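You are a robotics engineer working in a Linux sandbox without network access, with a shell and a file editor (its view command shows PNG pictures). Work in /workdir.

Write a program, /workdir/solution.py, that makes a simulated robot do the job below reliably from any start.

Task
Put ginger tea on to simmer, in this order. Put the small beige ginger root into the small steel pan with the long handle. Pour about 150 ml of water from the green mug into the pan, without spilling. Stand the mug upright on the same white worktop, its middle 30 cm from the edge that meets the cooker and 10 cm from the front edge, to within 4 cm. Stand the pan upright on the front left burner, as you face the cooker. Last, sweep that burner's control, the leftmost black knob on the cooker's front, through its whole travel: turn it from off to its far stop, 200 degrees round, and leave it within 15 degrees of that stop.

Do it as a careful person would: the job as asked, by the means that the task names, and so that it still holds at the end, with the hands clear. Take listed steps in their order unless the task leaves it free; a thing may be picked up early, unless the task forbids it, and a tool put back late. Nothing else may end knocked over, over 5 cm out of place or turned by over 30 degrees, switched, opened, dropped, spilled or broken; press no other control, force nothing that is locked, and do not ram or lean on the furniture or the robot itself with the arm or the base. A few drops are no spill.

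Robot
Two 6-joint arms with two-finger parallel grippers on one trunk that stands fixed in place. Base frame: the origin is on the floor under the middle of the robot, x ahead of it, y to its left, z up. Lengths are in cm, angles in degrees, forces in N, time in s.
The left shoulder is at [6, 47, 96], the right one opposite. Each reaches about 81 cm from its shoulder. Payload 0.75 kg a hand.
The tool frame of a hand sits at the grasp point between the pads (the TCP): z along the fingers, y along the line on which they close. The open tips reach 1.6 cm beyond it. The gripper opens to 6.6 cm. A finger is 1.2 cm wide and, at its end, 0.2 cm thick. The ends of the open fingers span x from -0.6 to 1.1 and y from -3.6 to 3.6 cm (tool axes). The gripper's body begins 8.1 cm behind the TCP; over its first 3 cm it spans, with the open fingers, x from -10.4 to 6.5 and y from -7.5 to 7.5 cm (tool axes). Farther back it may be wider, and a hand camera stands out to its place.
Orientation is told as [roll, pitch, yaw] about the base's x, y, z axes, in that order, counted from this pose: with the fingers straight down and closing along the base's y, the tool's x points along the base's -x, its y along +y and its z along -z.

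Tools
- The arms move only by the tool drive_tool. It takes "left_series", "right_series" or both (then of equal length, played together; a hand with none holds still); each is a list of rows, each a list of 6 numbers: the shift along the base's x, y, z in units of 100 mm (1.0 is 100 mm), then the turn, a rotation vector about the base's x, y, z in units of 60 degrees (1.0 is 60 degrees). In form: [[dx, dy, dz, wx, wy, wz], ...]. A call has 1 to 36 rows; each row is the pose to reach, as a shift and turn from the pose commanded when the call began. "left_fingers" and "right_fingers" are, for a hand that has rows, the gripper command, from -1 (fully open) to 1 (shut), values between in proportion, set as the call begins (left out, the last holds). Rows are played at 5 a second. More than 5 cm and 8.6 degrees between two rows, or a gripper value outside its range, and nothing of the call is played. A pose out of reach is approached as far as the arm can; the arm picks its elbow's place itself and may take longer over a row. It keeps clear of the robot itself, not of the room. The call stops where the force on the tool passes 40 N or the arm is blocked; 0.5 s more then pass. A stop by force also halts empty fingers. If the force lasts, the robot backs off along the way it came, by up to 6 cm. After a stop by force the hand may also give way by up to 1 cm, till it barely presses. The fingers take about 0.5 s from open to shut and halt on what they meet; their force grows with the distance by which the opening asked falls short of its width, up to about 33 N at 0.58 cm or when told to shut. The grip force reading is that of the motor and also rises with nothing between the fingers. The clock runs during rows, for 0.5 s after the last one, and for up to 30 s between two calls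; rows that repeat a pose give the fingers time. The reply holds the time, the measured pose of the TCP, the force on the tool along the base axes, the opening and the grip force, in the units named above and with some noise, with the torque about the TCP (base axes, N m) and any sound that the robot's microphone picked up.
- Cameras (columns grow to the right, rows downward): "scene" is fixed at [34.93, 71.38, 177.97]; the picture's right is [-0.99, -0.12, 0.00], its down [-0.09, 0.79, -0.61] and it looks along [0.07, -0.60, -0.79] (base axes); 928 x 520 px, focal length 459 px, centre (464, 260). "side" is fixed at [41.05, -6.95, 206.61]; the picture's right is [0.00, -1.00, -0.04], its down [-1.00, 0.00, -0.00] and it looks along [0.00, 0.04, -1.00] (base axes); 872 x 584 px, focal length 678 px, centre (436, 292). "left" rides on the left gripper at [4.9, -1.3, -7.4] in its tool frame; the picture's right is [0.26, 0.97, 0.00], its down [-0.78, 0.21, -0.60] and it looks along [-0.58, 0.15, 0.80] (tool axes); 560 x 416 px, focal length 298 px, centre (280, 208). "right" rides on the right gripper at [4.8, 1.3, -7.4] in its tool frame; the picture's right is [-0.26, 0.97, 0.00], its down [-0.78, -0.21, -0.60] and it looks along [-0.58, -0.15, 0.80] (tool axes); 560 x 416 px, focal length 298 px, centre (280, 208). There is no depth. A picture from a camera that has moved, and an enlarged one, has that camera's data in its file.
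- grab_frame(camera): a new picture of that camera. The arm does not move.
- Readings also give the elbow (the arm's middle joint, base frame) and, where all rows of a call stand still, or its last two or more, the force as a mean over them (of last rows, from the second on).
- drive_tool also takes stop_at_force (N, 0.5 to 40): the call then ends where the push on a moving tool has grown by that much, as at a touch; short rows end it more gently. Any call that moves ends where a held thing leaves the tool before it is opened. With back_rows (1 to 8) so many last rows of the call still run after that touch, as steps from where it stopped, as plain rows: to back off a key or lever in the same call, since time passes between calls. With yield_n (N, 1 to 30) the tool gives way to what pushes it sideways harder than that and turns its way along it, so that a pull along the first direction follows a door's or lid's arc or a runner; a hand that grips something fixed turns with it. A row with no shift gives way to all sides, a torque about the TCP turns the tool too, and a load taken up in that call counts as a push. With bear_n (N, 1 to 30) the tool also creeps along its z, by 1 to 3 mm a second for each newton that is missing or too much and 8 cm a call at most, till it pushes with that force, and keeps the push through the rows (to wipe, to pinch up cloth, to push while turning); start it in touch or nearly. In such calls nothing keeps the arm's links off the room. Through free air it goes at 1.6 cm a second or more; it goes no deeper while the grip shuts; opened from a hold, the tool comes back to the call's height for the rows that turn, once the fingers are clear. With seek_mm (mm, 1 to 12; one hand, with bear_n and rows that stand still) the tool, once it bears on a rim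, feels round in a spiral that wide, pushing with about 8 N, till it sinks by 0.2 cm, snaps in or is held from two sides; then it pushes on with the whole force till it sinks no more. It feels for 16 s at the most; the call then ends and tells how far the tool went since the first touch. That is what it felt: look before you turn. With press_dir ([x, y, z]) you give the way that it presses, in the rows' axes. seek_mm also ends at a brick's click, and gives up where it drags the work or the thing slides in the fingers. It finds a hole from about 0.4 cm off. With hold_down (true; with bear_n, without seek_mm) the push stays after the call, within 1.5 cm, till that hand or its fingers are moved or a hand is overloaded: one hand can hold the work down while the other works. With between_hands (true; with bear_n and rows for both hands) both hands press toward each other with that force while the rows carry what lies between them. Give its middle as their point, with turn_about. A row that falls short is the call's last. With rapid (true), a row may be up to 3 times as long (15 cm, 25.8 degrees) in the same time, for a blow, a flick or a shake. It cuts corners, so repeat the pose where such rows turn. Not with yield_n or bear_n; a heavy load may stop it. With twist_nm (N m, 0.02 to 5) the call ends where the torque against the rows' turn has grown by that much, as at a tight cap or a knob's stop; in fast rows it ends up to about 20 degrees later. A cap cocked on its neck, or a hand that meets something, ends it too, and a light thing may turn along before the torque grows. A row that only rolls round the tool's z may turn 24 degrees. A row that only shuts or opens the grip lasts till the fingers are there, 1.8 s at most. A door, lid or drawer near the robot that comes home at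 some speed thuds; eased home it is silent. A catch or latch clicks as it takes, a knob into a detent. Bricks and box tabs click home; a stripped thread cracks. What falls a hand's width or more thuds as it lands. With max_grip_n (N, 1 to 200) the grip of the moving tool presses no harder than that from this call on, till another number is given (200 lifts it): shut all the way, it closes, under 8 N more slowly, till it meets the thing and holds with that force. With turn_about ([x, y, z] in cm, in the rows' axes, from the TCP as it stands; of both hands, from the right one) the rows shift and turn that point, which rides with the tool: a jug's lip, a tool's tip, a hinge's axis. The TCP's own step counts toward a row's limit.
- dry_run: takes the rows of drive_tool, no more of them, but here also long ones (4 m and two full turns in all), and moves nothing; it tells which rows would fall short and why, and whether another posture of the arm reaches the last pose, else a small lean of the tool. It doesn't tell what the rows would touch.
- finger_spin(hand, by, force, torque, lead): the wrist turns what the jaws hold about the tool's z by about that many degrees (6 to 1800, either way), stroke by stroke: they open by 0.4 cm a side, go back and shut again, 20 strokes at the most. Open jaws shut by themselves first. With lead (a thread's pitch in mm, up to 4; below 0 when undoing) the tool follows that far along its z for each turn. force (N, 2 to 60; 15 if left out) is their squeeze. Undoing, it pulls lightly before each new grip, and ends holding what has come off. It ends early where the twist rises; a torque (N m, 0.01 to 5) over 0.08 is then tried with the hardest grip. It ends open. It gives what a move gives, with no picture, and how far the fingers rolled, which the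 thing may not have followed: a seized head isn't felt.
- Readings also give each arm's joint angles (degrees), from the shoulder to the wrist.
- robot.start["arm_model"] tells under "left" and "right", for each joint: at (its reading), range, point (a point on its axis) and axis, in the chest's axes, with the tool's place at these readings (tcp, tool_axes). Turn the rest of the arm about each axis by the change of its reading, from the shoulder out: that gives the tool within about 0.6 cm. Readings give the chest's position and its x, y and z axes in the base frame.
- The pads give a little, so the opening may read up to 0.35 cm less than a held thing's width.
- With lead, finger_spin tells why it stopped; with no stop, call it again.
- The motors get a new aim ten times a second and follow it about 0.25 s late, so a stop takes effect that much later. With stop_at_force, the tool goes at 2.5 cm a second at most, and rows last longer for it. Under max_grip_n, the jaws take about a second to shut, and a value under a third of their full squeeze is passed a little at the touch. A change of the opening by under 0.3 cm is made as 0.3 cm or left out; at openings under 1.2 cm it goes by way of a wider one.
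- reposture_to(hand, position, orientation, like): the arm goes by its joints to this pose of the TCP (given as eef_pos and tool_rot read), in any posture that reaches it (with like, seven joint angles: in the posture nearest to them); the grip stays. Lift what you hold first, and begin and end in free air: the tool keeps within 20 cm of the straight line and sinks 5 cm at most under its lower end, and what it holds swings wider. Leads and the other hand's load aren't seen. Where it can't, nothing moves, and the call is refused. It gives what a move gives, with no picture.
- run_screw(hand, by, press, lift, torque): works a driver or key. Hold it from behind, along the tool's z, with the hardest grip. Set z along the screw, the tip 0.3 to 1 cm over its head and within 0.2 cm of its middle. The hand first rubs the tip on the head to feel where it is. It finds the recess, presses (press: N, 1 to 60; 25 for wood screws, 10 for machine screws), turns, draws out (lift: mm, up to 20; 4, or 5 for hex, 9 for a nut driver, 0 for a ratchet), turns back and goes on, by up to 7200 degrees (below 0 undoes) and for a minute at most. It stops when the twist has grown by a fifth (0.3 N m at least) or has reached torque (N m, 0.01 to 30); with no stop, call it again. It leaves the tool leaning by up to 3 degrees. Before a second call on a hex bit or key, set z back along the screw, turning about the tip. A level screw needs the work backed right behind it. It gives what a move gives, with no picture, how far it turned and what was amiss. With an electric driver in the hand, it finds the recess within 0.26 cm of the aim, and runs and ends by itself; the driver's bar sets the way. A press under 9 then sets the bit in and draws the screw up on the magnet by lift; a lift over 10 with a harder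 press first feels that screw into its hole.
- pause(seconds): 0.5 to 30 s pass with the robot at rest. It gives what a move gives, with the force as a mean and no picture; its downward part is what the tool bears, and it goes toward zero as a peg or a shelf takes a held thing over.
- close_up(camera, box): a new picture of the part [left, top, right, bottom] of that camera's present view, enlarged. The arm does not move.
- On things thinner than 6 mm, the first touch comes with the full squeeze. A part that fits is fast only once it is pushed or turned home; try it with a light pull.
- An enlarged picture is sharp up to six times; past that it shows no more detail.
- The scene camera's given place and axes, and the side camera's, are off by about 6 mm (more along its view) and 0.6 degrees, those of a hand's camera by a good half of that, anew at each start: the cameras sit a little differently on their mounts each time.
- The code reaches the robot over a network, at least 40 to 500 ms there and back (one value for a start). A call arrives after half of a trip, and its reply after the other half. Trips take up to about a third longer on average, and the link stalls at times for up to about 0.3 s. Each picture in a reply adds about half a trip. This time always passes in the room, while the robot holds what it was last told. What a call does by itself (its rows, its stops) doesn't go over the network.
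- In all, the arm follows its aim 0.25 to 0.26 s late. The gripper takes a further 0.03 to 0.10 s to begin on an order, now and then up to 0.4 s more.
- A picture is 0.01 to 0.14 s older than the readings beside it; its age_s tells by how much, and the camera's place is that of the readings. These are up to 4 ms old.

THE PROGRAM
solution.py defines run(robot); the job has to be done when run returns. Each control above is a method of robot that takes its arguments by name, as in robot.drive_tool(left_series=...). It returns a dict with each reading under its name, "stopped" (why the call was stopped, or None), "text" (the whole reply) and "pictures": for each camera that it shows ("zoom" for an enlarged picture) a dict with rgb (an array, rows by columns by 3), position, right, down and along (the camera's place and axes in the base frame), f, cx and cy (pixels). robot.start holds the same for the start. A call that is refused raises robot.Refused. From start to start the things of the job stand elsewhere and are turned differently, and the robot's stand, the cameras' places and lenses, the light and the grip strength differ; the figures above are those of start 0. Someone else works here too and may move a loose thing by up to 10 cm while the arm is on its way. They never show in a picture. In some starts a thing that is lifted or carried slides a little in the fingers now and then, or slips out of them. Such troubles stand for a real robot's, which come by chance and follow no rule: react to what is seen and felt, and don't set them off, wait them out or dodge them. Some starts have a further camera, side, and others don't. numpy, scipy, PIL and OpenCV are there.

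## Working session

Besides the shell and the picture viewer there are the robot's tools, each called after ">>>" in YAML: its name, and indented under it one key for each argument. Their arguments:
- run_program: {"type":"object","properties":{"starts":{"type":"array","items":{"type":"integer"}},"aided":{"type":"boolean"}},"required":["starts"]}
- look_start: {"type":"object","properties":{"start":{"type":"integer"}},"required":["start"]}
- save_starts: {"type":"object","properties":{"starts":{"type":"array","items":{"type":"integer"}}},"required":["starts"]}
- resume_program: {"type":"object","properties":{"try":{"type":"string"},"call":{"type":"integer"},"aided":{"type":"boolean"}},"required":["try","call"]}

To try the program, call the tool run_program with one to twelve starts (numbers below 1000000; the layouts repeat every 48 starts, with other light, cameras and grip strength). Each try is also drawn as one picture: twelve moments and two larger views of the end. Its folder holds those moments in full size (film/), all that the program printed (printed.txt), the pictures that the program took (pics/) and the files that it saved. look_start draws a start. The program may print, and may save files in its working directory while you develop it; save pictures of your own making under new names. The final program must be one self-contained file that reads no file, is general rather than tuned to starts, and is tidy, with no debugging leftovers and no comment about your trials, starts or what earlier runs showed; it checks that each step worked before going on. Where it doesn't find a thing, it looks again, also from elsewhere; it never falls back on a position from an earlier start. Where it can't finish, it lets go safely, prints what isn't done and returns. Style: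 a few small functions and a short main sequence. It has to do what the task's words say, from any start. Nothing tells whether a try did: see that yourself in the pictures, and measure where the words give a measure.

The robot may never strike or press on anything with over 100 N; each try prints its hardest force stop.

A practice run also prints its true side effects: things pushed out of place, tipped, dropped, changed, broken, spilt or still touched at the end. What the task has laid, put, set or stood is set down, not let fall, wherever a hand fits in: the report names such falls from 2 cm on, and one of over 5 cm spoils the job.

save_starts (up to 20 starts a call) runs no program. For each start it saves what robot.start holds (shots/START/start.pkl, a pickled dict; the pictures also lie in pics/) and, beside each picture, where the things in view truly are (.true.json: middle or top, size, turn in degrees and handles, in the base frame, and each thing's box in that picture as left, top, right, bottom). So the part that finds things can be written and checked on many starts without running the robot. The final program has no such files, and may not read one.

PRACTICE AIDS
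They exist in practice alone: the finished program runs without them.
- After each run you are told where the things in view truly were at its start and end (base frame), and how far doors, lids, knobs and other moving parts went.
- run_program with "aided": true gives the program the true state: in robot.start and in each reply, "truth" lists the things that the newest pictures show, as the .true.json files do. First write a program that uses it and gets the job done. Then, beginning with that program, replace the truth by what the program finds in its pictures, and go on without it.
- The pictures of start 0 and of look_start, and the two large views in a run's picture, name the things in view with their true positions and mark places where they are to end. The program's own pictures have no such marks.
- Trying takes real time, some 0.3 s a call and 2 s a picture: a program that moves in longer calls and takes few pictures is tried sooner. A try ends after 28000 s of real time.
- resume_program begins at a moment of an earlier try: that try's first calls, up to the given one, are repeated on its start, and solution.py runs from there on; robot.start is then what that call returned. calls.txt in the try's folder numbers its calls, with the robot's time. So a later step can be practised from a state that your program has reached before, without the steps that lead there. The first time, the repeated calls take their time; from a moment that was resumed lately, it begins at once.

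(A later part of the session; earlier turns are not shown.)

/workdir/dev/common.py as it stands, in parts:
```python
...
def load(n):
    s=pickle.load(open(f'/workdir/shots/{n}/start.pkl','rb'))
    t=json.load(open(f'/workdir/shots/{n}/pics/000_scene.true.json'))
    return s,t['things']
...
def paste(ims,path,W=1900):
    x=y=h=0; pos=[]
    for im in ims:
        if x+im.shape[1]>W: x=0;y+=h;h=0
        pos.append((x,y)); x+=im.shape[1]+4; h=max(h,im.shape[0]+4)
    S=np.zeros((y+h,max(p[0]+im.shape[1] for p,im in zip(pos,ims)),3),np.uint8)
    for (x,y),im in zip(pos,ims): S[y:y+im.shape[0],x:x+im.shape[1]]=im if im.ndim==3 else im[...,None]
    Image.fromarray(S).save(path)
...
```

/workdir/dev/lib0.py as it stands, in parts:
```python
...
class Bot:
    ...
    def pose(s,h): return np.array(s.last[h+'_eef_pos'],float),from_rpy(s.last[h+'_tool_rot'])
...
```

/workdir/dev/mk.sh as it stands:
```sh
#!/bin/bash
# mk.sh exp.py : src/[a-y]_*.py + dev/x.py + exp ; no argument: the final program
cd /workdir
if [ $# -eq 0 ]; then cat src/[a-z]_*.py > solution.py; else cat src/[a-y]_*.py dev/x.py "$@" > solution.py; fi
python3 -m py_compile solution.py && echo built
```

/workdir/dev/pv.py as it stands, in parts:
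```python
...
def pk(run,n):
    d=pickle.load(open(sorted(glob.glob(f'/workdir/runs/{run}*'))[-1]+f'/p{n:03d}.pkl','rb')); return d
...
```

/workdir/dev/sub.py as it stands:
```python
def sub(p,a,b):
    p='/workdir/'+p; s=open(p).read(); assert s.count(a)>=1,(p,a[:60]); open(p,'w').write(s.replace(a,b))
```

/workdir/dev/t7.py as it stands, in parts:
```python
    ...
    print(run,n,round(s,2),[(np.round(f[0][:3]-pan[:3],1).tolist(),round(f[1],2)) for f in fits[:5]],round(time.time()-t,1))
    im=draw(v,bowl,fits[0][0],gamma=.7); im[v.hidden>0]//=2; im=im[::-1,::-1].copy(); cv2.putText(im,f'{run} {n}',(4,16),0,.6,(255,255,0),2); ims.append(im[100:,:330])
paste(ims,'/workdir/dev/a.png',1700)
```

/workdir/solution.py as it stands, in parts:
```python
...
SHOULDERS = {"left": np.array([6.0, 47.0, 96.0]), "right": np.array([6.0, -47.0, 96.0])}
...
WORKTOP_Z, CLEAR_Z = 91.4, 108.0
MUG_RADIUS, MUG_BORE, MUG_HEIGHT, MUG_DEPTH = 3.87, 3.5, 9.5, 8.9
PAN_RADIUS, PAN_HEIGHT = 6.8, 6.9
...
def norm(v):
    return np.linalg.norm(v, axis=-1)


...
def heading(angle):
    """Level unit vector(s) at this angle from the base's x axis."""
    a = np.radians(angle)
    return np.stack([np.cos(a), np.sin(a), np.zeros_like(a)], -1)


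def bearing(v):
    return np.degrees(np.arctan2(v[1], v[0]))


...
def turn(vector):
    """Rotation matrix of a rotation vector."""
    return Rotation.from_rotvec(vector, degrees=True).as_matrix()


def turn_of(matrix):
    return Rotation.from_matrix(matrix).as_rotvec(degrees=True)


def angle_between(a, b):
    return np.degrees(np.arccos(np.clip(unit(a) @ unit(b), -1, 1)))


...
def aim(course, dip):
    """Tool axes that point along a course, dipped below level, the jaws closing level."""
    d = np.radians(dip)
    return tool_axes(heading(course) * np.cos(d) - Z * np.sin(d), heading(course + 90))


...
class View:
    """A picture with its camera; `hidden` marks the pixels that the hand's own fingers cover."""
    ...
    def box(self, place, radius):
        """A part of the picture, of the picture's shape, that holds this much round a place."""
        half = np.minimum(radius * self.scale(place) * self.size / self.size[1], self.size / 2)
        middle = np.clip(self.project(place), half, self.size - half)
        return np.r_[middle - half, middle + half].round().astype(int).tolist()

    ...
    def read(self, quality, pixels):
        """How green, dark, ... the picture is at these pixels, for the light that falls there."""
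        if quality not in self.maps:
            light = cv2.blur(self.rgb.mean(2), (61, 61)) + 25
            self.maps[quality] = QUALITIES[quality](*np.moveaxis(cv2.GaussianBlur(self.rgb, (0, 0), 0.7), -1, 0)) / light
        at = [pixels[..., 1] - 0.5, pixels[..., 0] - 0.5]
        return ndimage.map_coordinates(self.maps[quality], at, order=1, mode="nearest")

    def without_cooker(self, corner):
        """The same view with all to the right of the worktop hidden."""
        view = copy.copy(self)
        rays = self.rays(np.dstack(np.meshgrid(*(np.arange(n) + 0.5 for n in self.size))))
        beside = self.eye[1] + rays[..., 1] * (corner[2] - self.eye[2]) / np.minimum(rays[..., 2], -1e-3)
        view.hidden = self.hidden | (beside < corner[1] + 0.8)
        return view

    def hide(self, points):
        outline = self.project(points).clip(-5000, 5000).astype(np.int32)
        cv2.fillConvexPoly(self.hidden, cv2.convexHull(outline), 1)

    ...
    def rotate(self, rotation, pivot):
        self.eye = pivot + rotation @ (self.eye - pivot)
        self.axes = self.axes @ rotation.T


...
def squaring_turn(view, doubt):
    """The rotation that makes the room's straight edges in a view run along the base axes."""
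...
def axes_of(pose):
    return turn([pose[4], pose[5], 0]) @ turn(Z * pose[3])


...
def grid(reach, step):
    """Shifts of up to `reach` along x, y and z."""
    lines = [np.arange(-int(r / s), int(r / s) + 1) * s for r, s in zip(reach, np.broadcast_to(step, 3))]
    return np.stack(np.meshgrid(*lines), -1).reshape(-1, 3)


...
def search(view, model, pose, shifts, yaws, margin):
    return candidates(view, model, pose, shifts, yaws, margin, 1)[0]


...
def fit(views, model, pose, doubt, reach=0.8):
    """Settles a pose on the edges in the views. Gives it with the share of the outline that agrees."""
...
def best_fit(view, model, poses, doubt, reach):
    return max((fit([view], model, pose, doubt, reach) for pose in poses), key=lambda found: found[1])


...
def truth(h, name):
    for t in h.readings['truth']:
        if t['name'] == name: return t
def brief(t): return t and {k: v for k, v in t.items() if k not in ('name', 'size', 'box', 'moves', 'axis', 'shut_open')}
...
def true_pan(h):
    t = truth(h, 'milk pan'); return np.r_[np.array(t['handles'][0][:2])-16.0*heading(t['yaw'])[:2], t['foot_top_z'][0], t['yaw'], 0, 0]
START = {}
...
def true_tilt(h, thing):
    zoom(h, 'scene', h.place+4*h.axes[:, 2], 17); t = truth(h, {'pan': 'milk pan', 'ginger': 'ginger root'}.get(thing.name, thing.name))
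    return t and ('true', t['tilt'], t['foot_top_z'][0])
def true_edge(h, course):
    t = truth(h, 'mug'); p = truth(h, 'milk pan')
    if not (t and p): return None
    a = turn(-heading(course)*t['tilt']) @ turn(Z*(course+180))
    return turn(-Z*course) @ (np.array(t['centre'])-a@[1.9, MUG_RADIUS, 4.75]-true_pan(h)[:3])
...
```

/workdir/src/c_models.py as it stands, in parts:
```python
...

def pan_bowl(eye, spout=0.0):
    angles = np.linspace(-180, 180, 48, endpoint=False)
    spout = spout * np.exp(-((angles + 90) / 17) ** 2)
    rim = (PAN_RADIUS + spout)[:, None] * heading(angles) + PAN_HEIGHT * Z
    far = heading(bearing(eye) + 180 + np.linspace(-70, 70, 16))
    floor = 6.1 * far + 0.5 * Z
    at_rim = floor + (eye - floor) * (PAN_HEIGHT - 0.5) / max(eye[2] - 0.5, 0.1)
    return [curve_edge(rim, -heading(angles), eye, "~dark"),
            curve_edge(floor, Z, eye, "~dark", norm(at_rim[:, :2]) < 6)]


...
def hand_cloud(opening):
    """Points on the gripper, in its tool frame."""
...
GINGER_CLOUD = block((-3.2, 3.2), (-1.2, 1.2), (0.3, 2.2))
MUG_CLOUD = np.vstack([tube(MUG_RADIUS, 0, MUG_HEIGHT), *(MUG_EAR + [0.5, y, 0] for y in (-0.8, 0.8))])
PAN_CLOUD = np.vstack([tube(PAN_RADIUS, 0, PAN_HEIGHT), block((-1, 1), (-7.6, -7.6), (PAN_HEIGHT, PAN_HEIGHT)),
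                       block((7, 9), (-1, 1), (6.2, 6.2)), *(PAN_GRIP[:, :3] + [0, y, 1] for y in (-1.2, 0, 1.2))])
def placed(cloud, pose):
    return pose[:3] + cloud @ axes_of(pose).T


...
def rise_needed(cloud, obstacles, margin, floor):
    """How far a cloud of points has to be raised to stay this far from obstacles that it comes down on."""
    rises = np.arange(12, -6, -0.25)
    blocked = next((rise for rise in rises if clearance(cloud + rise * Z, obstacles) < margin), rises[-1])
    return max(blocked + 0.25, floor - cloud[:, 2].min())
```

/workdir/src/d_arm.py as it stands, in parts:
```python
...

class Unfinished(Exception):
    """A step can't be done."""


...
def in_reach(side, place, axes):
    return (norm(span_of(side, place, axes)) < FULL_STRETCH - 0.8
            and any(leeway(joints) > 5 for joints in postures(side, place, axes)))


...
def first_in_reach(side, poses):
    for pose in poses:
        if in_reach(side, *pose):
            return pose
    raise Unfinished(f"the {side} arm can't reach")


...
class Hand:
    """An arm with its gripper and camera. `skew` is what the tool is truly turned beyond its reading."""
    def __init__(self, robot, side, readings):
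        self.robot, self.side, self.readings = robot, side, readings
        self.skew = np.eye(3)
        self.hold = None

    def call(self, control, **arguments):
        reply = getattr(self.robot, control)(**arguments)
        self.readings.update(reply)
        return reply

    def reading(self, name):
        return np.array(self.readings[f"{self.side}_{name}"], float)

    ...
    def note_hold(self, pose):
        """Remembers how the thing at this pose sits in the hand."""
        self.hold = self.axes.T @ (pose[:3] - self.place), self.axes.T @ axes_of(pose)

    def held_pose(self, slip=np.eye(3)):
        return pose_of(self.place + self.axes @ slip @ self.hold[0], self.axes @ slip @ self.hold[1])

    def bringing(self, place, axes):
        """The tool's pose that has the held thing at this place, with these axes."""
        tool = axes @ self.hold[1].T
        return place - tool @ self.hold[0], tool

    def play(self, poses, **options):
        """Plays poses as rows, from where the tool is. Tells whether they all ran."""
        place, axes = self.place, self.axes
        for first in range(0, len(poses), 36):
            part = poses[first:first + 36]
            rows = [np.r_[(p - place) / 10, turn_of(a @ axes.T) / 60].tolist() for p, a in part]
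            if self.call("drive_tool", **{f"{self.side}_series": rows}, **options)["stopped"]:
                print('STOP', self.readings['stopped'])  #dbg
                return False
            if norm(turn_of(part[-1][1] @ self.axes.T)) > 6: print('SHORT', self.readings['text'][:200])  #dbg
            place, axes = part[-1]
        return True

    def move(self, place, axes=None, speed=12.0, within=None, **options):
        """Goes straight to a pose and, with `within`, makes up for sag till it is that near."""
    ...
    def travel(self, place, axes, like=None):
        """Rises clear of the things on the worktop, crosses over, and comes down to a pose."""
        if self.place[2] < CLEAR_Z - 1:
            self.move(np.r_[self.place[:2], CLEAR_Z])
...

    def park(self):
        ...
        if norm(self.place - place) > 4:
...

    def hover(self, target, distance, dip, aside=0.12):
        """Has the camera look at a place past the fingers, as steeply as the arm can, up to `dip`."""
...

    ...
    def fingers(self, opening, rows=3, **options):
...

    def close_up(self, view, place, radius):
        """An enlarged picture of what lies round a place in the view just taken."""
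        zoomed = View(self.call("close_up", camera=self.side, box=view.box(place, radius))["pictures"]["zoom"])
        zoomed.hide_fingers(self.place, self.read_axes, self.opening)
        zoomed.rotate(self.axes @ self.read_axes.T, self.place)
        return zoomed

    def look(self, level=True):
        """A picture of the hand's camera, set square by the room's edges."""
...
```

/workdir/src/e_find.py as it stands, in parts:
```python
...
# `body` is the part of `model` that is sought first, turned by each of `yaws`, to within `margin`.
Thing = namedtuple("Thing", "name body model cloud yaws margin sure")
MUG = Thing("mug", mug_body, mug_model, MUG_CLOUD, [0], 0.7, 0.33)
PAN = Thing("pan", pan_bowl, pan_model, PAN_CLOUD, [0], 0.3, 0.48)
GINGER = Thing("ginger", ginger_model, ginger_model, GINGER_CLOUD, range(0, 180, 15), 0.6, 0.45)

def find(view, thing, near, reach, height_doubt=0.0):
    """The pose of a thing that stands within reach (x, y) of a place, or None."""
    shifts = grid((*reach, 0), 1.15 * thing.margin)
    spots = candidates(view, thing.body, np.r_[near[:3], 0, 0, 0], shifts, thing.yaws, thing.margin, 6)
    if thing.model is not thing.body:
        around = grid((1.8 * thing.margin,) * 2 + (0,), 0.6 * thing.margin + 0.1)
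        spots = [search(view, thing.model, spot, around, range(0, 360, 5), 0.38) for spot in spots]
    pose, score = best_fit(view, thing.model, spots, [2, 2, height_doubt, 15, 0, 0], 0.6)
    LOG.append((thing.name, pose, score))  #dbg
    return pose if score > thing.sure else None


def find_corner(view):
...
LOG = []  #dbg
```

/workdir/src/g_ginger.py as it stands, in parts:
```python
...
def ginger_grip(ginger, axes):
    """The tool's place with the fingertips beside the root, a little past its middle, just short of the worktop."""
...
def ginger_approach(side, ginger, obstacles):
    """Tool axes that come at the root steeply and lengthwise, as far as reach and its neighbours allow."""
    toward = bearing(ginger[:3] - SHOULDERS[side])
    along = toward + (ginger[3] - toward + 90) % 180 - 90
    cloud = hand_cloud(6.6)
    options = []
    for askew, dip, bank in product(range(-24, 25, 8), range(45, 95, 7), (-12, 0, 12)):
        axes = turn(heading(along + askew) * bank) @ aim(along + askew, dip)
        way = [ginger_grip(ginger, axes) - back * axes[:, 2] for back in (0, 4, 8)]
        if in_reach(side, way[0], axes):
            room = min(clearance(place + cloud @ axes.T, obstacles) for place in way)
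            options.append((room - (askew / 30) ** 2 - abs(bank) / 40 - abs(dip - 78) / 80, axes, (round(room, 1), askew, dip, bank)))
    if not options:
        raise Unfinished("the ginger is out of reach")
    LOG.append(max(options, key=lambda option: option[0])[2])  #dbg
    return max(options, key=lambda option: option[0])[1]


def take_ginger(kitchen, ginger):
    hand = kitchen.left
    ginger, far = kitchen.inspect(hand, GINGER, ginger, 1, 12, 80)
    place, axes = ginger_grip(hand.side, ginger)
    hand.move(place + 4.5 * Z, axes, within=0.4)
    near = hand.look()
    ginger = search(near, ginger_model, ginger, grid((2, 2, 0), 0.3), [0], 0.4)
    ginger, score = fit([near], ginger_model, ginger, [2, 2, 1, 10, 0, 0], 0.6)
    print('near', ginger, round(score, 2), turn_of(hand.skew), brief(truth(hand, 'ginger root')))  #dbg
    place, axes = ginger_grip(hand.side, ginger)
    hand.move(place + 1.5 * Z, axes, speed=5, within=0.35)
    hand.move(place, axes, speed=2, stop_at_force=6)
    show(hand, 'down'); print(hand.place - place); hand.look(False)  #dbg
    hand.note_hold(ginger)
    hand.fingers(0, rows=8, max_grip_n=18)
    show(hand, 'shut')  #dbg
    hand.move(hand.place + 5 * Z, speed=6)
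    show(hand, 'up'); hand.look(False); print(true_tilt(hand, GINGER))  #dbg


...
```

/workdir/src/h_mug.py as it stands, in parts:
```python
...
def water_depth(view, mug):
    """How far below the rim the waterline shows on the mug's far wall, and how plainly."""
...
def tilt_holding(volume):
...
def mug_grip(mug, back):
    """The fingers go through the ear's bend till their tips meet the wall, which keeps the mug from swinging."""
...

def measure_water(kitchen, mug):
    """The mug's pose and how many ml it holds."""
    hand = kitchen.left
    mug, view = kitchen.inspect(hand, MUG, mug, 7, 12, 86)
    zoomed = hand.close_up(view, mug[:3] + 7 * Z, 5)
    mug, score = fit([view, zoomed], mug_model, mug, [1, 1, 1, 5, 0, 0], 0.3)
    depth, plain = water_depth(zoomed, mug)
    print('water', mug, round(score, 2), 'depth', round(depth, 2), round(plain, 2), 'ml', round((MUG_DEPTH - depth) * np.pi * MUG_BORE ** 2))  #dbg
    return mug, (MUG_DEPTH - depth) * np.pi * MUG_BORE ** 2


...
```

```bash
cd /workdir; python3 - <<'E'
import sys; sys.path.insert(0,'/workdir/dev')
from sub import sub
import re
for f in ('d_arm','f_kitchen','g_ginger'):
    s=open(f'/workdir/src/{f}.py').read().replace('Unfinished','Setback'); open(f'/workdir/src/{f}.py','w').write(s)
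sub('src/d_arm.py','''"""A step can't be done."""''','''"""A step has gone wrong and has to be begun again."""''')
sub('src/d_arm.py','''        self.hold = None

''','''        self.load = self.hold = self.taken_at = None

''')
sub('src/d_arm.py','''                print('STOP', self.readings['stopped'])  #dbg
                return False
''','''                print('STOP', self.readings['stopped'][:150])  #dbg
                self.check_load()
                return False
''')
sub('src/d_arm.py','''            place, axes = part[-1]
        return True
''','''            place, axes = part[-1]
        self.check_load()
        return True
''')
sub('src/d_arm.py','''    def close_up(''','''    def check_load(self):
        if self.load and self.opening < self.load.least_width:
            name, self.load = self.load.name, None
            raise Setback(f"the {name} isn't between the fingers")

    def grasp(self, thing, pose, force):
        """Shuts the fingers on the thing that stands at this pose."""
        self.fingers(0, rows=8, max_grip_n=force)
        self.note_hold(pose)
        self.load, self.taken_at = thing, (self.place, self.axes)
        self.check_load()

    def set_down(self, place, axes):
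        """Carries the load over a pose of the tool and lowers it till it stands."""
        self.move(np.r_[place[:2], max(self.place[2], place[2] + 4)], axes, speed=8)
        self.move(place + 3 * Z, axes, speed=6, within=0.5)
        for _ in range(4):
            stopped = not self.move(place - 2.5 * Z, axes, speed=2, stop_at_force=7)
            print('set down', self.place - place, self.reading('wrist_force'))  #dbg
            if stopped and self.place[2] < place[2] + 0.9:
                break

    def let_go(self, away):
        """Opens a little, draws back, and opens fully."""
        self.load = None
        self.fingers(self.opening + 1.6, rows=4)
        self.move(self.place + away, speed=6)
        self.fingers(6.6)

    def close_up(''')
sub('src/e_find.py','''"name body model cloud yaws margin sure")
MUG = Thing("mug", mug_body, mug_model, MUG_CLOUD, [0], 0.7, 0.33)
PAN = Thing("pan", pan_bowl, pan_model, PAN_CLOUD, [0], 0.3, 0.48)
GINGER = Thing("ginger", ginger_model, ginger_model, GINGER_CLOUD, range(0, 180, 15), 0.6, 0.45)''','''"name body model cloud yaws margin sure least_width")
MUG = Thing("mug", mug_body, mug_model, MUG_CLOUD, [0], 0.7, 0.33, 0.35)
PAN = Thing("pan", pan_bowl, pan_model, PAN_CLOUD, [0], 0.3, 0.42, 1.6)
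BOWL = PAN._replace(model=pan_bowl, sure=0.3)
GINGER = Thing("ginger", ginger_model, ginger_model, GINGER_CLOUD, range(0, 180, 15), 0.6, 0.45, 1.0)''')
sub('src/e_find.py','''np.r_[near[:3], 0, 0, 0], shifts''','''np.r_[near[:4], 0, 0], shifts''')
sub('src/e_find.py','''[2, 2, height_doubt, 15, 0, 0], 0.6)''','''[2, 2, height_doubt, 15 * (thing is not BOWL), 0, 0], 0.6)''')
sub('src/c_models.py','''def pan_bowl(eye, spout=0.0):''','''def pan_bowl(eye, spout=0.0):''')
E
cat > src/f_kitchen.py <<'E'


class Kitchen:
    """The hands, the fixed cameras, where the things were last seen, and the worktop's corner at the cooker."""

    def __init__(self, robot):
        readings = dict(robot.start)
        self.left, self.right = Hand(robot, "left", readings), Hand(robot, "right", readings)
        self.cameras = [name for name in ("scene", "side") if name in robot.start["pictures"]]
        self.corner = None
        self.poses = {}
        self.water_to_keep = None

    def fixed_views(self, place, radius):
        """Each fixed camera's enlarged picture of what lies round a place."""
        for camera in self.cameras:
            whole = View(self.left.call("grab_frame", camera=camera)["pictures"][camera])
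            view = View(self.left.call("close_up", camera=camera, box=whole.box(place, radius))["pictures"]["zoom"])
            view.rotate(squaring_turn(whole, 0.5), view.eye)
            yield view

    def hand_views(self, places):
        """Pictures from the left hand, which looks at each of these places in turn."""
        for place in places:
            self.left.hover(place, 26, 75)
            yield self.left.look()

    def find(self, view, thing, near, reach, height_doubt=0.0):
        return find(view.without_cooker(self.corner) if thing is PAN else view, thing, near, reach, height_doubt)

    def survey(self):
        for hand in (self.left, self.right):
            hand.park()
        ahead = np.array([48.0, 8, WORKTOP_Z])
        for view in chain(self.fixed_views(ahead, 50), self.hand_views([ahead - 15 * Y, ahead])):
            self.corner = find_corner(view)
            if self.corner is not None:
                return self.locate(GINGER, MUG, PAN)
        raise Setback("the worktop's corner wasn't found")

    def locate(self, *things):
        """Seeks things all over the worktop, from one viewpoint after another."""
        for hand in (self.left, self.right):
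            hand.park()
        middle = np.r_[self.corner + [18, 22, 0], 0]
        spots = [self.corner + [x, y, 0] for x, y in ((12, 20), (22, 12), (12, 35))]
        for view in chain(self.fixed_views(middle[:3], 30), self.hand_views(spots)):
            found = {thing.name: self.find(view, thing, middle, (18, 22)) for thing in things}
            print('locate', [(n, p[:4], round(float(s), 2)) for n, p, s in LOG[-len(things):]])  #dbg
            self.poses.update({name: pose for name, pose in found.items() if pose is not None})
            things = [thing for thing in things if found[thing.name] is None]
            if not things:
                return
        raise Setback(f"the {things[0].name} wasn't found")

    def inspect(self, hand, thing, go_and_look):
        """Takes a near look at a thing, following it if it has been moved. Gives its pose and the view."""
        for _ in range(5):
            expected = self.poses[thing.name]
            view = go_and_look(expected)
            seen = self.find(view, thing, expected, (11, 11), 1.0)
            print('inspect', LOG[-1][0], LOG[-1][1][:4], round(LOG[-1][2], 2), turn_of(hand.skew))  #dbg
            if seen is None and hand.load:
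                break
            if seen is None:
                self.locate(thing)
            elif norm(seen[:2] - expected[:2]) > 3:
                self.poses[thing.name] = np.r_[seen[:2], expected[2], seen[3:]]
            else:
                self.poses[thing.name] = seen
                return seen, view
        raise Setback(f"the {thing.name} doesn't show from near by")

    def look_down(self, hand, thing, height, distance, dip, aside=0.12):
        def go_and_look(pose):
            hand.hover(pose[:3] + height * Z, distance, dip, aside)
            return hand.hide_load(hand.look())
        return self.inspect(hand, thing, go_and_look)

    def obstacles(self, *things):
        return cKDTree(np.vstack([placed(thing.cloud, self.poses[thing.name]) for thing in things]))
E
python3 - <<'E'
import sys; sys.path.insert(0,'/workdir/dev')
from sub import sub
s=open('/workdir/src/d_arm.py').read()
s+='''
    def hide_load(self, view):
        if self.load:
            view.hide(placed(1.08 * self.load.cloud, self.held_pose()))
        return view
'''
open('/workdir/src/d_arm.py','w').write(s)
s=open('/workdir/src/g_ginger.py').read()
s=s[:s.index('def take_ginger')].replace(", axes, (round(room, 1), askew, dip, bank)))",", axes))").replace("    LOG.append(max(options, key=lambda option: option[0])[2])  #dbg\n","")+'''def take_ginger(kitchen):
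    hand = kitchen.left
    ginger, _ = kitchen.look_down(hand, GINGER, 1, 12, 80)
    axes = ginger_approach(hand.side, ginger, kitchen.obstacles(MUG, PAN))
    hand.move(ginger_grip(ginger, axes) - 10 * axes[:, 2], axes)
    hand.move(ginger_grip(ginger, axes) - 4 * axes[:, 2], axes, within=0.4)
    view = hand.look()
    ginger = search(view, ginger_model, ginger, grid((2, 2, 0), 0.3), [0], 0.4)
    ginger, score = fit([view], ginger_model, ginger, [2, 2, 1, 10, 0, 0], 0.6)
    print('near', ginger[:4], round(score, 2), turn_of(hand.skew))  #dbg
    if score < 0.35:
        raise Setback("the ginger isn't before the fingers")
    place = ginger_grip(ginger, axes)
    hand.move(place + 1.5 * Z, axes, speed=5, within=0.35)
    hand.move(place, axes, speed=3, stop_at_force=20)
    hand.grasp(GINGER, ginger, 20)
    print('gripped', hand.place - place, hand.opening)  #dbg
    hand.move(hand.place - 6 * axes[:, 2], speed=6)


def release_pose(hand, pan, obstacles):
    """The pose, among those in reach, in which the ginger hangs lowest in the pan."""
    course = bearing(pan[:3] - SHOULDERS[hand.side])
    cloud = np.vstack([hand_cloud(hand.opening + 1.6), hand.hold[0] + GINGER_CLOUD @ hand.hold[1].T])
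    options = []
    for beyond in (-1, 0, 1, 2):
        place = pan[:3] + beyond * heading(course) + 4.5 * Z
        _, axes = first_in_reach(hand.side, [(place, aim(course, dip)) for dip in range(84, 25, -2)])
        options.append((place + rise_needed(place + cloud @ axes.T, obstacles, 0.8, pan[2] + 0.7) * Z, axes))
    return min(options, key=lambda pose: (pose[0] + pose[1] @ hand.hold[0])[2])


def put_ginger(kitchen):
    hand = kitchen.left
    take_ginger(kitchen)
    pan, _ = kitchen.look_down(hand, BOWL, 4, 19, 70, aside=0.75)
    place, axes = release_pose(hand, pan, kitchen.obstacles(MUG, PAN))
    hand.move(np.r_[place[:2], pan[2] + 14], axes, within=0.6)
    hand.look(False)  #dbg
    hand.move(place + 2 * Z, axes, speed=6, within=0.4)
    hand.move(place, axes, speed=3, stop_at_force=15)
    print('release', place - pan[:3], hand.place - place, 'dip', round(angle_between(Z, axes[:, 2]) - 90), true_tilt(hand, GINGER), brief(truth(hand, 'ginger root')), true_pan(hand)); hand.look(False)  #dbg
    hand.let_go(12 * Z)
    pan, view = kitchen.look_down(hand, PAN, 3, 17, 75)
    inside = find(view, GINGER, pan + np.r_[0, 0, 0.4, 0, 0, 0], (5, 5))
    print('inside', LOG[-1], brief(truth(hand, 'ginger root')))  #dbg
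'''
open('/workdir/src/g_ginger.py','w').write(s)
s=open('/workdir/src/h_mug.py').read()
s=s[:s.index('def measure_water')]+'''def measure_water(kitchen):
    """How many ml the mug holds."""
    hand = kitchen.left
    mug, view = kitchen.look_down(hand, MUG, 7, 12, 86)
    zoomed = hand.close_up(view, mug[:3] + 7 * Z, 5)
    mug, score = fit([view, zoomed], mug_model, mug, [1, 1, 1, 5, 0, 0], 0.3)
    depth, plain = water_depth(zoomed, mug)
    print('water', mug[:4], round(score, 2), 'depth', round(depth, 2), round(plain, 2), 'ml', round((MUG_DEPTH - depth) * np.pi * MUG_BORE ** 2))  #dbg
    return (MUG_DEPTH - depth) * np.pi * MUG_BORE ** 2


def see_mug_held(hand, level=False):
    """Notes how the mug sits in the hand now; it may have slid. Gives the view."""
    view = hand.look(level)
    slips = [turn(angle * axis) for axis, angle in ((Y, 0), (Y, -10), (Y, -22), (X, 12), (X, -12), (Z, 14), (Z, -14))]
    mug, score = best_fit(view, mug_model, [hand.held_pose(slip) for slip in slips], [0.6, 0.6, 0.6, 4, 6, 6], 0.7)
    old = hand.hold  #dbg
    if score > 0.45:
        mug[3] += bearing((hand.place - mug[:3]) @ axes_of(mug))
        hand.note_hold(mug)
    print('held', round(score, 2), 'tilt', round(norm(mug[4:]), 1), 'slid', hand.hold[0] - old[0], turn_of(hand.hold[1] @ old[1].T), 'skew', turn_of(hand.skew), true_tilt(hand, MUG))  #dbg
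    return view


def take_mug(kitchen):
    hand, mug = kitchen.left, kitchen.poses["mug"]
    hand.travel(*mug_grip(mug, 6))
    for back in (1.5, None):
        view = hand.look(level=False)
        mug = search(view, mug_body, mug, grid((2, 2, 2), 0.4), [0], 0.4)
        mug, score = fit([view], mug_model, mug, [2, 2, 2, 2, 0, 0], 0.6)
        print('near', mug[:4], round(score, 2))  #dbg
        if score < 0.45:
            raise Setback("the mug isn't before the fingers")
        if back:
            hand.move(*mug_grip(mug, back), speed=5, within=0.3)
    hand.fingers(3.2)
    hand.move(*mug_grip(mug, -0.7), speed=3)
    hand.grasp(MUG, mug + np.r_[-0.7 * heading(mug[3]), 0, 0, 0], 200)
    hand.move(hand.place + 3 * Z, speed=3, within=0.6)
    see_mug_held(hand)


def pouring_pose(hand, pan, tilt, rise=0.0, back=0.0):
    """The mug leans to the left, with its lowest edge over the pan as well as its lip: water runs down to it."""
    course = bearing(pan[:3] - SHOULDERS[hand.side])
    ahead, left = heading(course), heading(course + 90)
    axes = turn(-ahead * tilt) @ turn(Z * (course + 180))
    aside = 0.3 + MUG_HEIGHT / 2 * np.sin(np.radians(max(tilt, 35)))
    edge = pan[:3] - aside * left - back * ahead + (PAN_HEIGHT + 1.2 + rise) * Z
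    return hand.bringing(edge + MUG_RADIUS * axes[:, 1], axes)


def pour(kitchen, volume):
    hand = kitchen.left
    ready, last = tilt_holding(volume) - 9, tilt_holding(kitchen.water_to_keep)

    def go_and_look(pan):
        place, axes = pouring_pose(hand, pan, min(ready, 30), rise=8, back=4.5)
        hand.move(np.r_[hand.place[:2], max(hand.place[2], place[2] - 4)], speed=6)
        hand.move(place, axes, speed=7, within=0.8)
        return hand.hide_load(see_mug_held(hand, level=True))

    pan, _ = kitchen.inspect(hand, BOWL, go_and_look)
    hand.move(*pouring_pose(hand, pan, ready, rise=2), speed=6)
    hand.move(*pouring_pose(hand, pan, ready), speed=4, within=0.35)
    see_mug_held(hand, level=True)
    print('edge', true_edge(hand, bearing(pan[:3] - SHOULDERS[hand.side])))  #dbg
    for begin, end in ((ready, last - 5), (last - 5, last)):
        tilts = np.linspace(begin, end, int(abs(end - begin) / 1.2) + 2)
        hand.play([pouring_pose(hand, pan, tilt) for tilt in [*tilts[1:], end]])
        see_mug_held(hand, level=True)
        print('aimed', round(end, 1), 'edge', true_edge(hand, bearing(pan[:3] - SHOULDERS[hand.side])))  #dbg
    hand.call("pause", seconds=2)
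    hand.play([pouring_pose(hand, pan, tilt, min(4, (last - tilt) / 5)) for tilt in np.linspace(last, 0, 20)[1:]])
    see_mug_held(hand)


def stand_mug(kitchen, goal):
    hand = kitchen.left
    course = bearing(goal - SHOULDERS[hand.side])
    stand = np.r_[goal[:2], kitchen.poses["mug"][2]] + 0.9 * heading(course)
    hand.set_down(*hand.bringing(stand, turn(Z * (course + 180))))
    kitchen.poses["mug"] = np.r_[stand, course + 180, 0, 0]
    hand.let_go(-6 * hand.axes[:, 2])


def add_water(kitchen):
    goal = kitchen.corner + [10, 30, 0]
    for _ in range(4):
        volume = measure_water(kitchen)
        if kitchen.water_to_keep is None:
            kitchen.water_to_keep = volume - 150
        short = volume > kitchen.water_to_keep + 20
        if not short and norm(kitchen.poses["mug"][:2] - goal[:2]) < 3:
            print('poured', kitchen.water_to_keep + 150 - volume)  #dbg
            return
        take_mug(kitchen)
        if short:
            pour(kitchen, volume)
        stand_mug(kitchen, goal)
    raise Setback("the mug isn't emptied enough or isn't in its place")
'''
open('/workdir/src/h_mug.py','w').write(s)
E
cat > dev/e13.py <<'E'
def run(robot):
    START.update(robot.start); K = Kitchen(robot); L = K.left
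    K.survey()
    put_ginger(K)
    add_water(K)
    L.park()
E
dev/mk.sh dev/e13.py; python3 -m pyflakes solution.py 2>/dev/null | head
```

```text
built
```

```bash
cd /workdir; python3 - <<'E'
import sys; sys.path.insert(0,'/workdir/dev')
from sub import sub
sub('src/h_mug.py','''    hand.fingers(3.2)
''','''    kitchen.poses["mug"] = mug
    hand.fingers(3.2)
''')
E
dev/mk.sh dev/e13.py
```

```text
built
```

>>> run_program:
  starts: [0,6]
  aided: true

```text
start 0: the program crashed; ended at 126 s after 76 calls; force stops 0; side effects: mug tipped; mug is still touched; ginger root was let fall 4 cm into its place; picture: runs/020_start0/film.png
truly, at the start (base frame, cm): ginger root middle [43.6, 0.8, 92.4], turned -80.0 degrees; milk pan middle [61.9, 1.9, 96.3], turned -125.0 degrees; mug middle [48.4, 12.9, 96.1], turned 150.0 degrees; left worktop top [54.0, 23.0, 91.4], turned -90.0 degrees; front left ring top [56.5, -26.5, 94.6], turned -90.0 degrees; front left knob middle [36.8, -22.9, 85.3], turned to 0.0 degrees (shut 0.0, open 200.0); back right knob middle [36.8, -60.0, 85.3], turned to 0.0 degrees (shut 0.0, open 200.0); back left knob middle [36.8, -34.0, 85.3], turned to 0.0 degrees (shut 0.0, open 200.0); front right knob middle [36.8, -71.1, 85.3], turned to 0.0 degrees (shut 0.0, open 200.0); burner cap middle [56.5, -67.5, 92.7], turned -90.0 degrees; burner cap middle [56.5, -26.5, 92.7], turned -90.0 degrees
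truly, at the end (base frame, cm): ginger root middle [66.5, 6.5, 92.9], turned -36.0 degrees; milk pan middle [61.9, 1.9, 96.3], turned -125.0 degrees; mug middle [63.0, 6.8, 106.9], turned 148.0 degrees; left worktop top [54.0, 23.0, 91.4], turned -90.0 degrees; front left ring top [56.5, -26.5, 94.6], turned -90.0 degrees; front left knob middle [36.8, -22.9, 85.3], turned to 0.0 degrees (shut 0.0, open 200.0); apple middle [75.5, 15.2, 97.5], turned -104.0 degrees; orange middle [78.3, 22.4, 98.3], turned -51.0 degrees; orange middle [82.4, 12.7, 97.7], turned -91.0 degrees; tall glass vase middle [84.5, -0.2, 110.6], turned -90.0 degrees; orange middle [74.9, 29.8, 98.0], turned -54.0 degrees; mandarin middle [83.6, 20.6, 94.4], turned -99.0 degrees; orange middle [84.9, 24.9, 101.9], turned -66.0 degrees; fruit dish middle [83.5, 23.5, 94.4], turned -90.0 degrees; pink gerbera middle [81.4, 3.8, 115.3], turned -90.0 degrees; orange middle [90.5, 14.1, 99.0], turned -95.0 degrees
truly, parts that move: front left knob turns from 0 (shut) to 200 (open) degrees: 0 at the start, 0 to 0 on the way, 0 at the end; back right knob turns from 0 (shut) to 200 (open) degrees: 0 at the start, 0 to 0 on the way, 0 at the end; back left knob turns from 0 (shut) to 200 (open) degrees: 0 at the start, 0 to 0 on the way, 0 at the end; front right knob turns from 0 (shut) to 200 (open) degrees: 0 at the start, 0 to 0 on the way, 0 at the end; utensil drawer slides from 0 (shut) to 400 (open) mm: 0 at the start, 0 to 0 on the way, 0 at the end
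9]} [  66.48    7.81   91.4  -125.      0.      0.  ]
inspect pan [ 65.91   7.79  91.57 346.96] 0.37 [-1.6   1.91  1.57]
locate [('pan', array([ 66.54,   8.66,  91.4 , 234.8 ]), 0.56)]
inspect pan [ 66.3    7.91  91.8  235.49] 0.62 [-2.48  0.82  0.79]
inside ('ginger', array([ 66.48,   6.59,  92.2 , 325.76,   0.  ,   0.  ]), np.float64(0.45282525699146176)) {'centre': [66.5, 6.6, 92.9], 'yaw': -35.0, 'tilt': 10, 'foot_top_z': [91.3, 94.6]}
inspect mug [ 49.51  11.66  91.53 148.85] 0.53 [-1.99  1.   -0.09]
water [ 49.48  11.68  91.62 148.75] 0.44 depth 3.65 0.46 ml 202
near [ 50.15  12.71  91.46 148.85] 0.57
near [ 50.08  12.44  91.59 148.85] 0.65
held 0.81 tilt 0.1 slid [ 0.23 -0.21  0.45] [1.17 0.18 1.38] skew [-1.99  1.   -0.09] ('true', 3, 93.9)
held 0.82 tilt 28.9 slid [0.1  0.07 0.04] [-0.45  1.24  0.35] skew [-2.08  1.16  0.96] ('true', 30, 107.4)
inspect pan [ 66.12   8.11  92.56 235.49] 0.56 [-2.08  1.16  0.96]
held 0.8 tilt 37.5 slid [-0.01 -0.05 -0.08] [0.38 0.22 0.1 ] skew [-1.89  1.39  1.38] ('true', 38, 98.8)
edge [-0.29 -3.44  7.77]
Traceback (most recent call last):
  File "solution.py", line 1112, in run
    add_water(K)
    ~~~~~~~~~^^^
  File "solution.py", line 997, in add_water
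    pour(kitchen, volume)
    ~~~~^^^^^^^^^^^^^^^^^
  File "solution.py", line 969, in pour
    see_mug_held(hand, level=True)
    ~~~~~~~~~~~~^^^^^^^^^^^^^^^^^^
  File "solution.py", line 912, in see_mug_held
    mug, score = best_fit(view, mug_model, [hand.held_pose(slip) for slip in slips], [0.6, 0.6, 0.6, 4, 6, 6], 0.7)
                 ~~~~~~~~^^^^^^^^^^^^^^^^^^^^^^^^^^^^^^^^^^^^^^^^^^^^^^^^^^^^^^^^^^^^^^^^^^^^^^^^^^^^^^^^^^^^^^^^^^
  File "solution.py", line 314, in best_fit
    return max((fit([view], model, pose, doubt, reach) for pose in poses), key=lambda found: found[1])
  File "solution.py", line 314, in <genexpr>
    return max((fit([view], model, pose, doubt, reach) for pose in poses), key=lambda found: found[1])
                ~~~^^^^^^^^^^^^^^^^^^^^^^^^^^^^^^^^^^^
  File "solution.py", line 300, in fit
    slopes.append(np.column_stack([((n[i].points - edge.points) * edge.inward).sum(1) * 100
                                     ~~~~~~~~~~~~^~~~~~~~~~~~~
ValueError: operands could not be broadcast together with shapes (20,3) (36,3)

start 6: the program crashed; ended at 102 s after 72 calls; force stops 0; side effects: mug is still touched; ginger root was let fall 2 cm into its place; picture: runs/020_start6/film.png
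truly, at the start (base frame, cm): ginger root middle [34.6, -10.2, 92.4], turned 92.0 degrees; milk pan middle [51.9, -8.2, 96.3], turned -125.0 degrees; mug middle [38.4, 2.9, 96.1], turned 150.0 degrees; left worktop top [44.0, 13.0, 91.4], turned -90.0 degrees; front left ring top [46.5, -36.5, 94.6], turned -90.0 degrees; front left knob middle [26.8, -32.9, 85.3], turned to 0.0 degrees (shut 0.0, open 200.0); burner cap middle [46.5, -36.5, 92.7], turned -90.0 degrees; pink gerbera middle [71.2, -11.4, 115.6], turned -90.0 degrees; back left knob middle [26.8, -44.0, 85.3], turned to 0.0 degrees (shut 0.0, open 200.0)
truly, at the end (base frame, cm): ginger root middle [55.4, -2.6, 92.9], turned 131.0 degrees; milk pan middle [51.9, -8.1, 96.3], turned -125.0 degrees; mug middle [39.2, 2.7, 99.5], turned 143.0 degrees; left worktop top [44.0, 13.0, 91.4], turned -90.0 degrees; front left ring top [46.5, -36.5, 94.6], turned -90.0 degrees; front left knob middle [26.8, -32.9, 85.3], turned to 0.0 degrees (shut 0.0, open 200.0); apple middle [65.5, 5.2, 97.5], turned -105.0 degrees; utensil drawer middle [52.4, 13.4, 77.4], slid to 0.0 (shut 0.0, open 40.0); back left knob middle [26.8, -44.0, 85.3], turned to 0.0 degrees (shut 0.0, open 200.0); burner cap middle [46.5, -36.5, 92.7], turned -90.0 degrees; orange middle [64.9, 19.8, 98.0], turned -55.0 degrees; wide hand towel middle [30.3, 7.4, 69.5], its own corners [[29.3, 17.5, 60.1], [29.4, -1.4, 59.5], [30.4, -1.9, 58.4], [30.9, 16.8, 58.3]], 8% lying open; orange middle [68.3, 12.4, 98.2], turned -50.0 degrees; orange middle [72.4, 2.7, 97.7], turned -91.0 degrees; left hob grate middle [58.1, -39.4, 92.7], turned -90.0 degrees; mandarin middle [73.7, 10.6, 94.3], turned -99.0 degrees
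truly, parts that move: front left knob turns from 0 (shut) to 200 (open) degrees: 0 at the start, 0 to 0 on the way, 0 at the end; back left knob turns from 0 (shut) to 200 (open) degrees: 0 at the start, 0 to 0 on the way, 0 at the end; back right knob turns from 0 (shut) to 200 (open) degrees: 0 at the start, 0 to 0 on the way, 0 at the end; utensil drawer slides from 0 (shut) to 400 (open) mm: 0 at the start, 0 to 0 on the way, 0 at the end
y([34.52, -9.35, 91.4 , 92.92]), 0.5)]
inspect ginger [34.74 -9.67 91.2  90.95] 0.68 [-4.6  -1.35  1.59]
near [34.81 -9.49 91.2  90.87] 0.65 [-4.25  0.1   2.67]
STOP stopped in row 4 (left hand): the force on the tool changed by as much as was asked; the commanded pose now lies on the row's line, as far along as th
gripped [ 0.18 -0.21  0.57] 2.45
inspect pan [ 56.26  -1.38  91.52 235.02] 0.52 [-3.2  -2.31  2.85]
release [0.   0.   6.25] [-0.1  -0.09 -0.39] dip 48 ('true', 25, 93.2) {'centre': [55.4, -2.0, 95.5], 'yaw': 130.0, 'tilt': 25, 'foot_top_z': [93.2, 97.8]} [  56.48   -2.19   91.4  -125.      0.      0.  ]
inspect pan [ 56.5   -1.39  91.77 235.62] 0.64 [-4.89 -1.77  1.46]
inside ('ginger', array([ 55.29,  -1.3 ,  92.17, 302.13,   0.  ,   0.  ]), np.float64(0.3398983534967478)) {'centre': [55.4, -2.6, 92.9], 'yaw': 131.0, 'tilt': 10, 'foot_top_z': [91.3, 94.6]}
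inspect mug [ 39.97   2.57  91.35 150.53] 0.4 [-5.47 -1.69 -0.34]
water [ 39.88   2.62  91.7  150.78] 0.3 depth 3.55 0.46 ml 206
near [ 41.17   4.95  90.84 150.53] 0.58
near [ 41.22   4.08  90.96 150.53] 0.65
Traceback (most recent call last):
  File "solution.py", line 1112, in run
    add_water(K)
    ~~~~~~~~~^^^
  File "solution.py", line 995, in add_water
    take_mug(kitchen)
    ~~~~~~~~^^^^^^^^^
  File "solution.py", line 938, in take_mug
    see_mug_held(hand)
    ~~~~~~~~~~~~^^^^^^
  File "solution.py", line 912, in see_mug_held
    mug, score = best_fit(view, mug_model, [hand.held_pose(slip) for slip in slips], [0.6, 0.6, 0.6, 4, 6, 6], 0.7)
                 ~~~~~~~~^^^^^^^^^^^^^^^^^^^^^^^^^^^^^^^^^^^^^^^^^^^^^^^^^^^^^^^^^^^^^^^^^^^^^^^^^^^^^^^^^^^^^^^^^^
  File "solution.py", line 314, in best_fit
    return max((fit([view], model, pose, doubt, reach) for pose in poses), key=lambda found: found[1])
  File "solution.py", line 314, in <genexpr>
    return max((fit([view], model, pose, doubt, reach) for pose in poses), key=lambda found: found[1])
                ~~~^^^^^^^^^^^^^^^^^^^^^^^^^^^^^^^^^^^
  File "solution.py", line 300, in fit
    slopes.append(np.column_stack([((n[i].points - edge.points) * edge.inward).sum(1) * 100
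                                     ~~~~~~~~~~~~^~~~~~~~~~~~~
ValueError: operands could not be broadcast together with shapes (20,3) (36,3)
```

```bash
cd /workdir; head -9 runs/020_start0/printed.txt | cut -c1-260; ls runs/020_start0/*.pkl | xargs -n1 basename | tr '\n' ' '; ls runs/020_start6/*.pkl | xargs -n1 basename | tr '\n' ' '
```

```text
locate [('ginger', array([ 43.77,   1.96,  91.4 , 100.92]), 0.68), ('mug', array([ 50.11,  12.82,  91.4 , 148.61]), 0.4), ('pan', array([ 66.56,   8.74,  91.4 , 235.07]), 0.58)]
inspect ginger [ 43.     0.79  91.92 102.28] 0.64 [-2.71  0.59  0.02]
near [ 43.17   0.93  92.07 101.52] 0.62 [-1.77  1.83  0.35]
gripped [-0.11 -0.06  0.09] 2.64
inspect pan [ 65.75   7.71  91.98 235.07] 0.57 [-2.34 -0.03  1.03]
STOP stopped in row 5 (left hand): the force on the tool changed by as much as was asked; the commanded pose now lies on the row's line, as far along as th
release [0.   0.   6.75] [ 0.02 -0.08 -0.16] dip 42 ('true', 35, 94.1) {'centre': [66.1, 7.0, 97.0], 'yaw': -35.0, 'tilt': 35, 'foot_top_z': [94.1, 99.9]} [  66.48    7.81   91.4  -125.      0.      0.  ]
inspect pan [ 65.91   7.79  91.57 346.96] 0.37 [-1.6   1.91  1.57]
locate [('pan', array([ 66.54,   8.66,  91.4 , 234.8 ]), 0.56)]
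p001.pkl p002.pkl p003.pkl p004.pkl p008.pkl p013.pkl p022.pkl p025.pkl p028.pkl p029.pkl p035.pkl p038.pkl p039.pkl p042.pkl p045.pkl p046.pkl p050.pkl p053.pkl p061.pkl p062.pkl p066.pkl p067.pkl p073.pkl p074.pkl p076.pkl p005.pkl p006.pkl p007.pkl p008.pkl p012.pkl p016.pkl p020.pkl p021.pkl p027.pkl p032.pkl p040.pkl p043.pkl p046.pkl p047.pkl p054.pkl p057.pkl p058.pkl p062.pkl p065.pkl p072.pkl 
```

```bash
cd /workdir/dev; python3 - <<'E'
from pv import *
ims=[]
for run,n in [('020_start0',28),('020_start0',29),('020_start0',35),('020_start6',46),('020_start6',47),('020_start6',54)]:
    d=pk(run,n); a=(255*(np.asarray(d['pic']['rgb'])/255.)**.7).astype(np.uint8)
    if d['cam']=='left': a=a[::-1,::-1]
    a=cv2.resize(np.ascontiguousarray(a),None,fx=416/a.shape[0],fy=416/a.shape[0]); cv2.putText(a,f'{run} {n}',(4,16),0,.6,(255,255,0),2); ims.append(a)
paste(ims,'/workdir/dev/a.png',1750)
E
```

```text
(no output)
```

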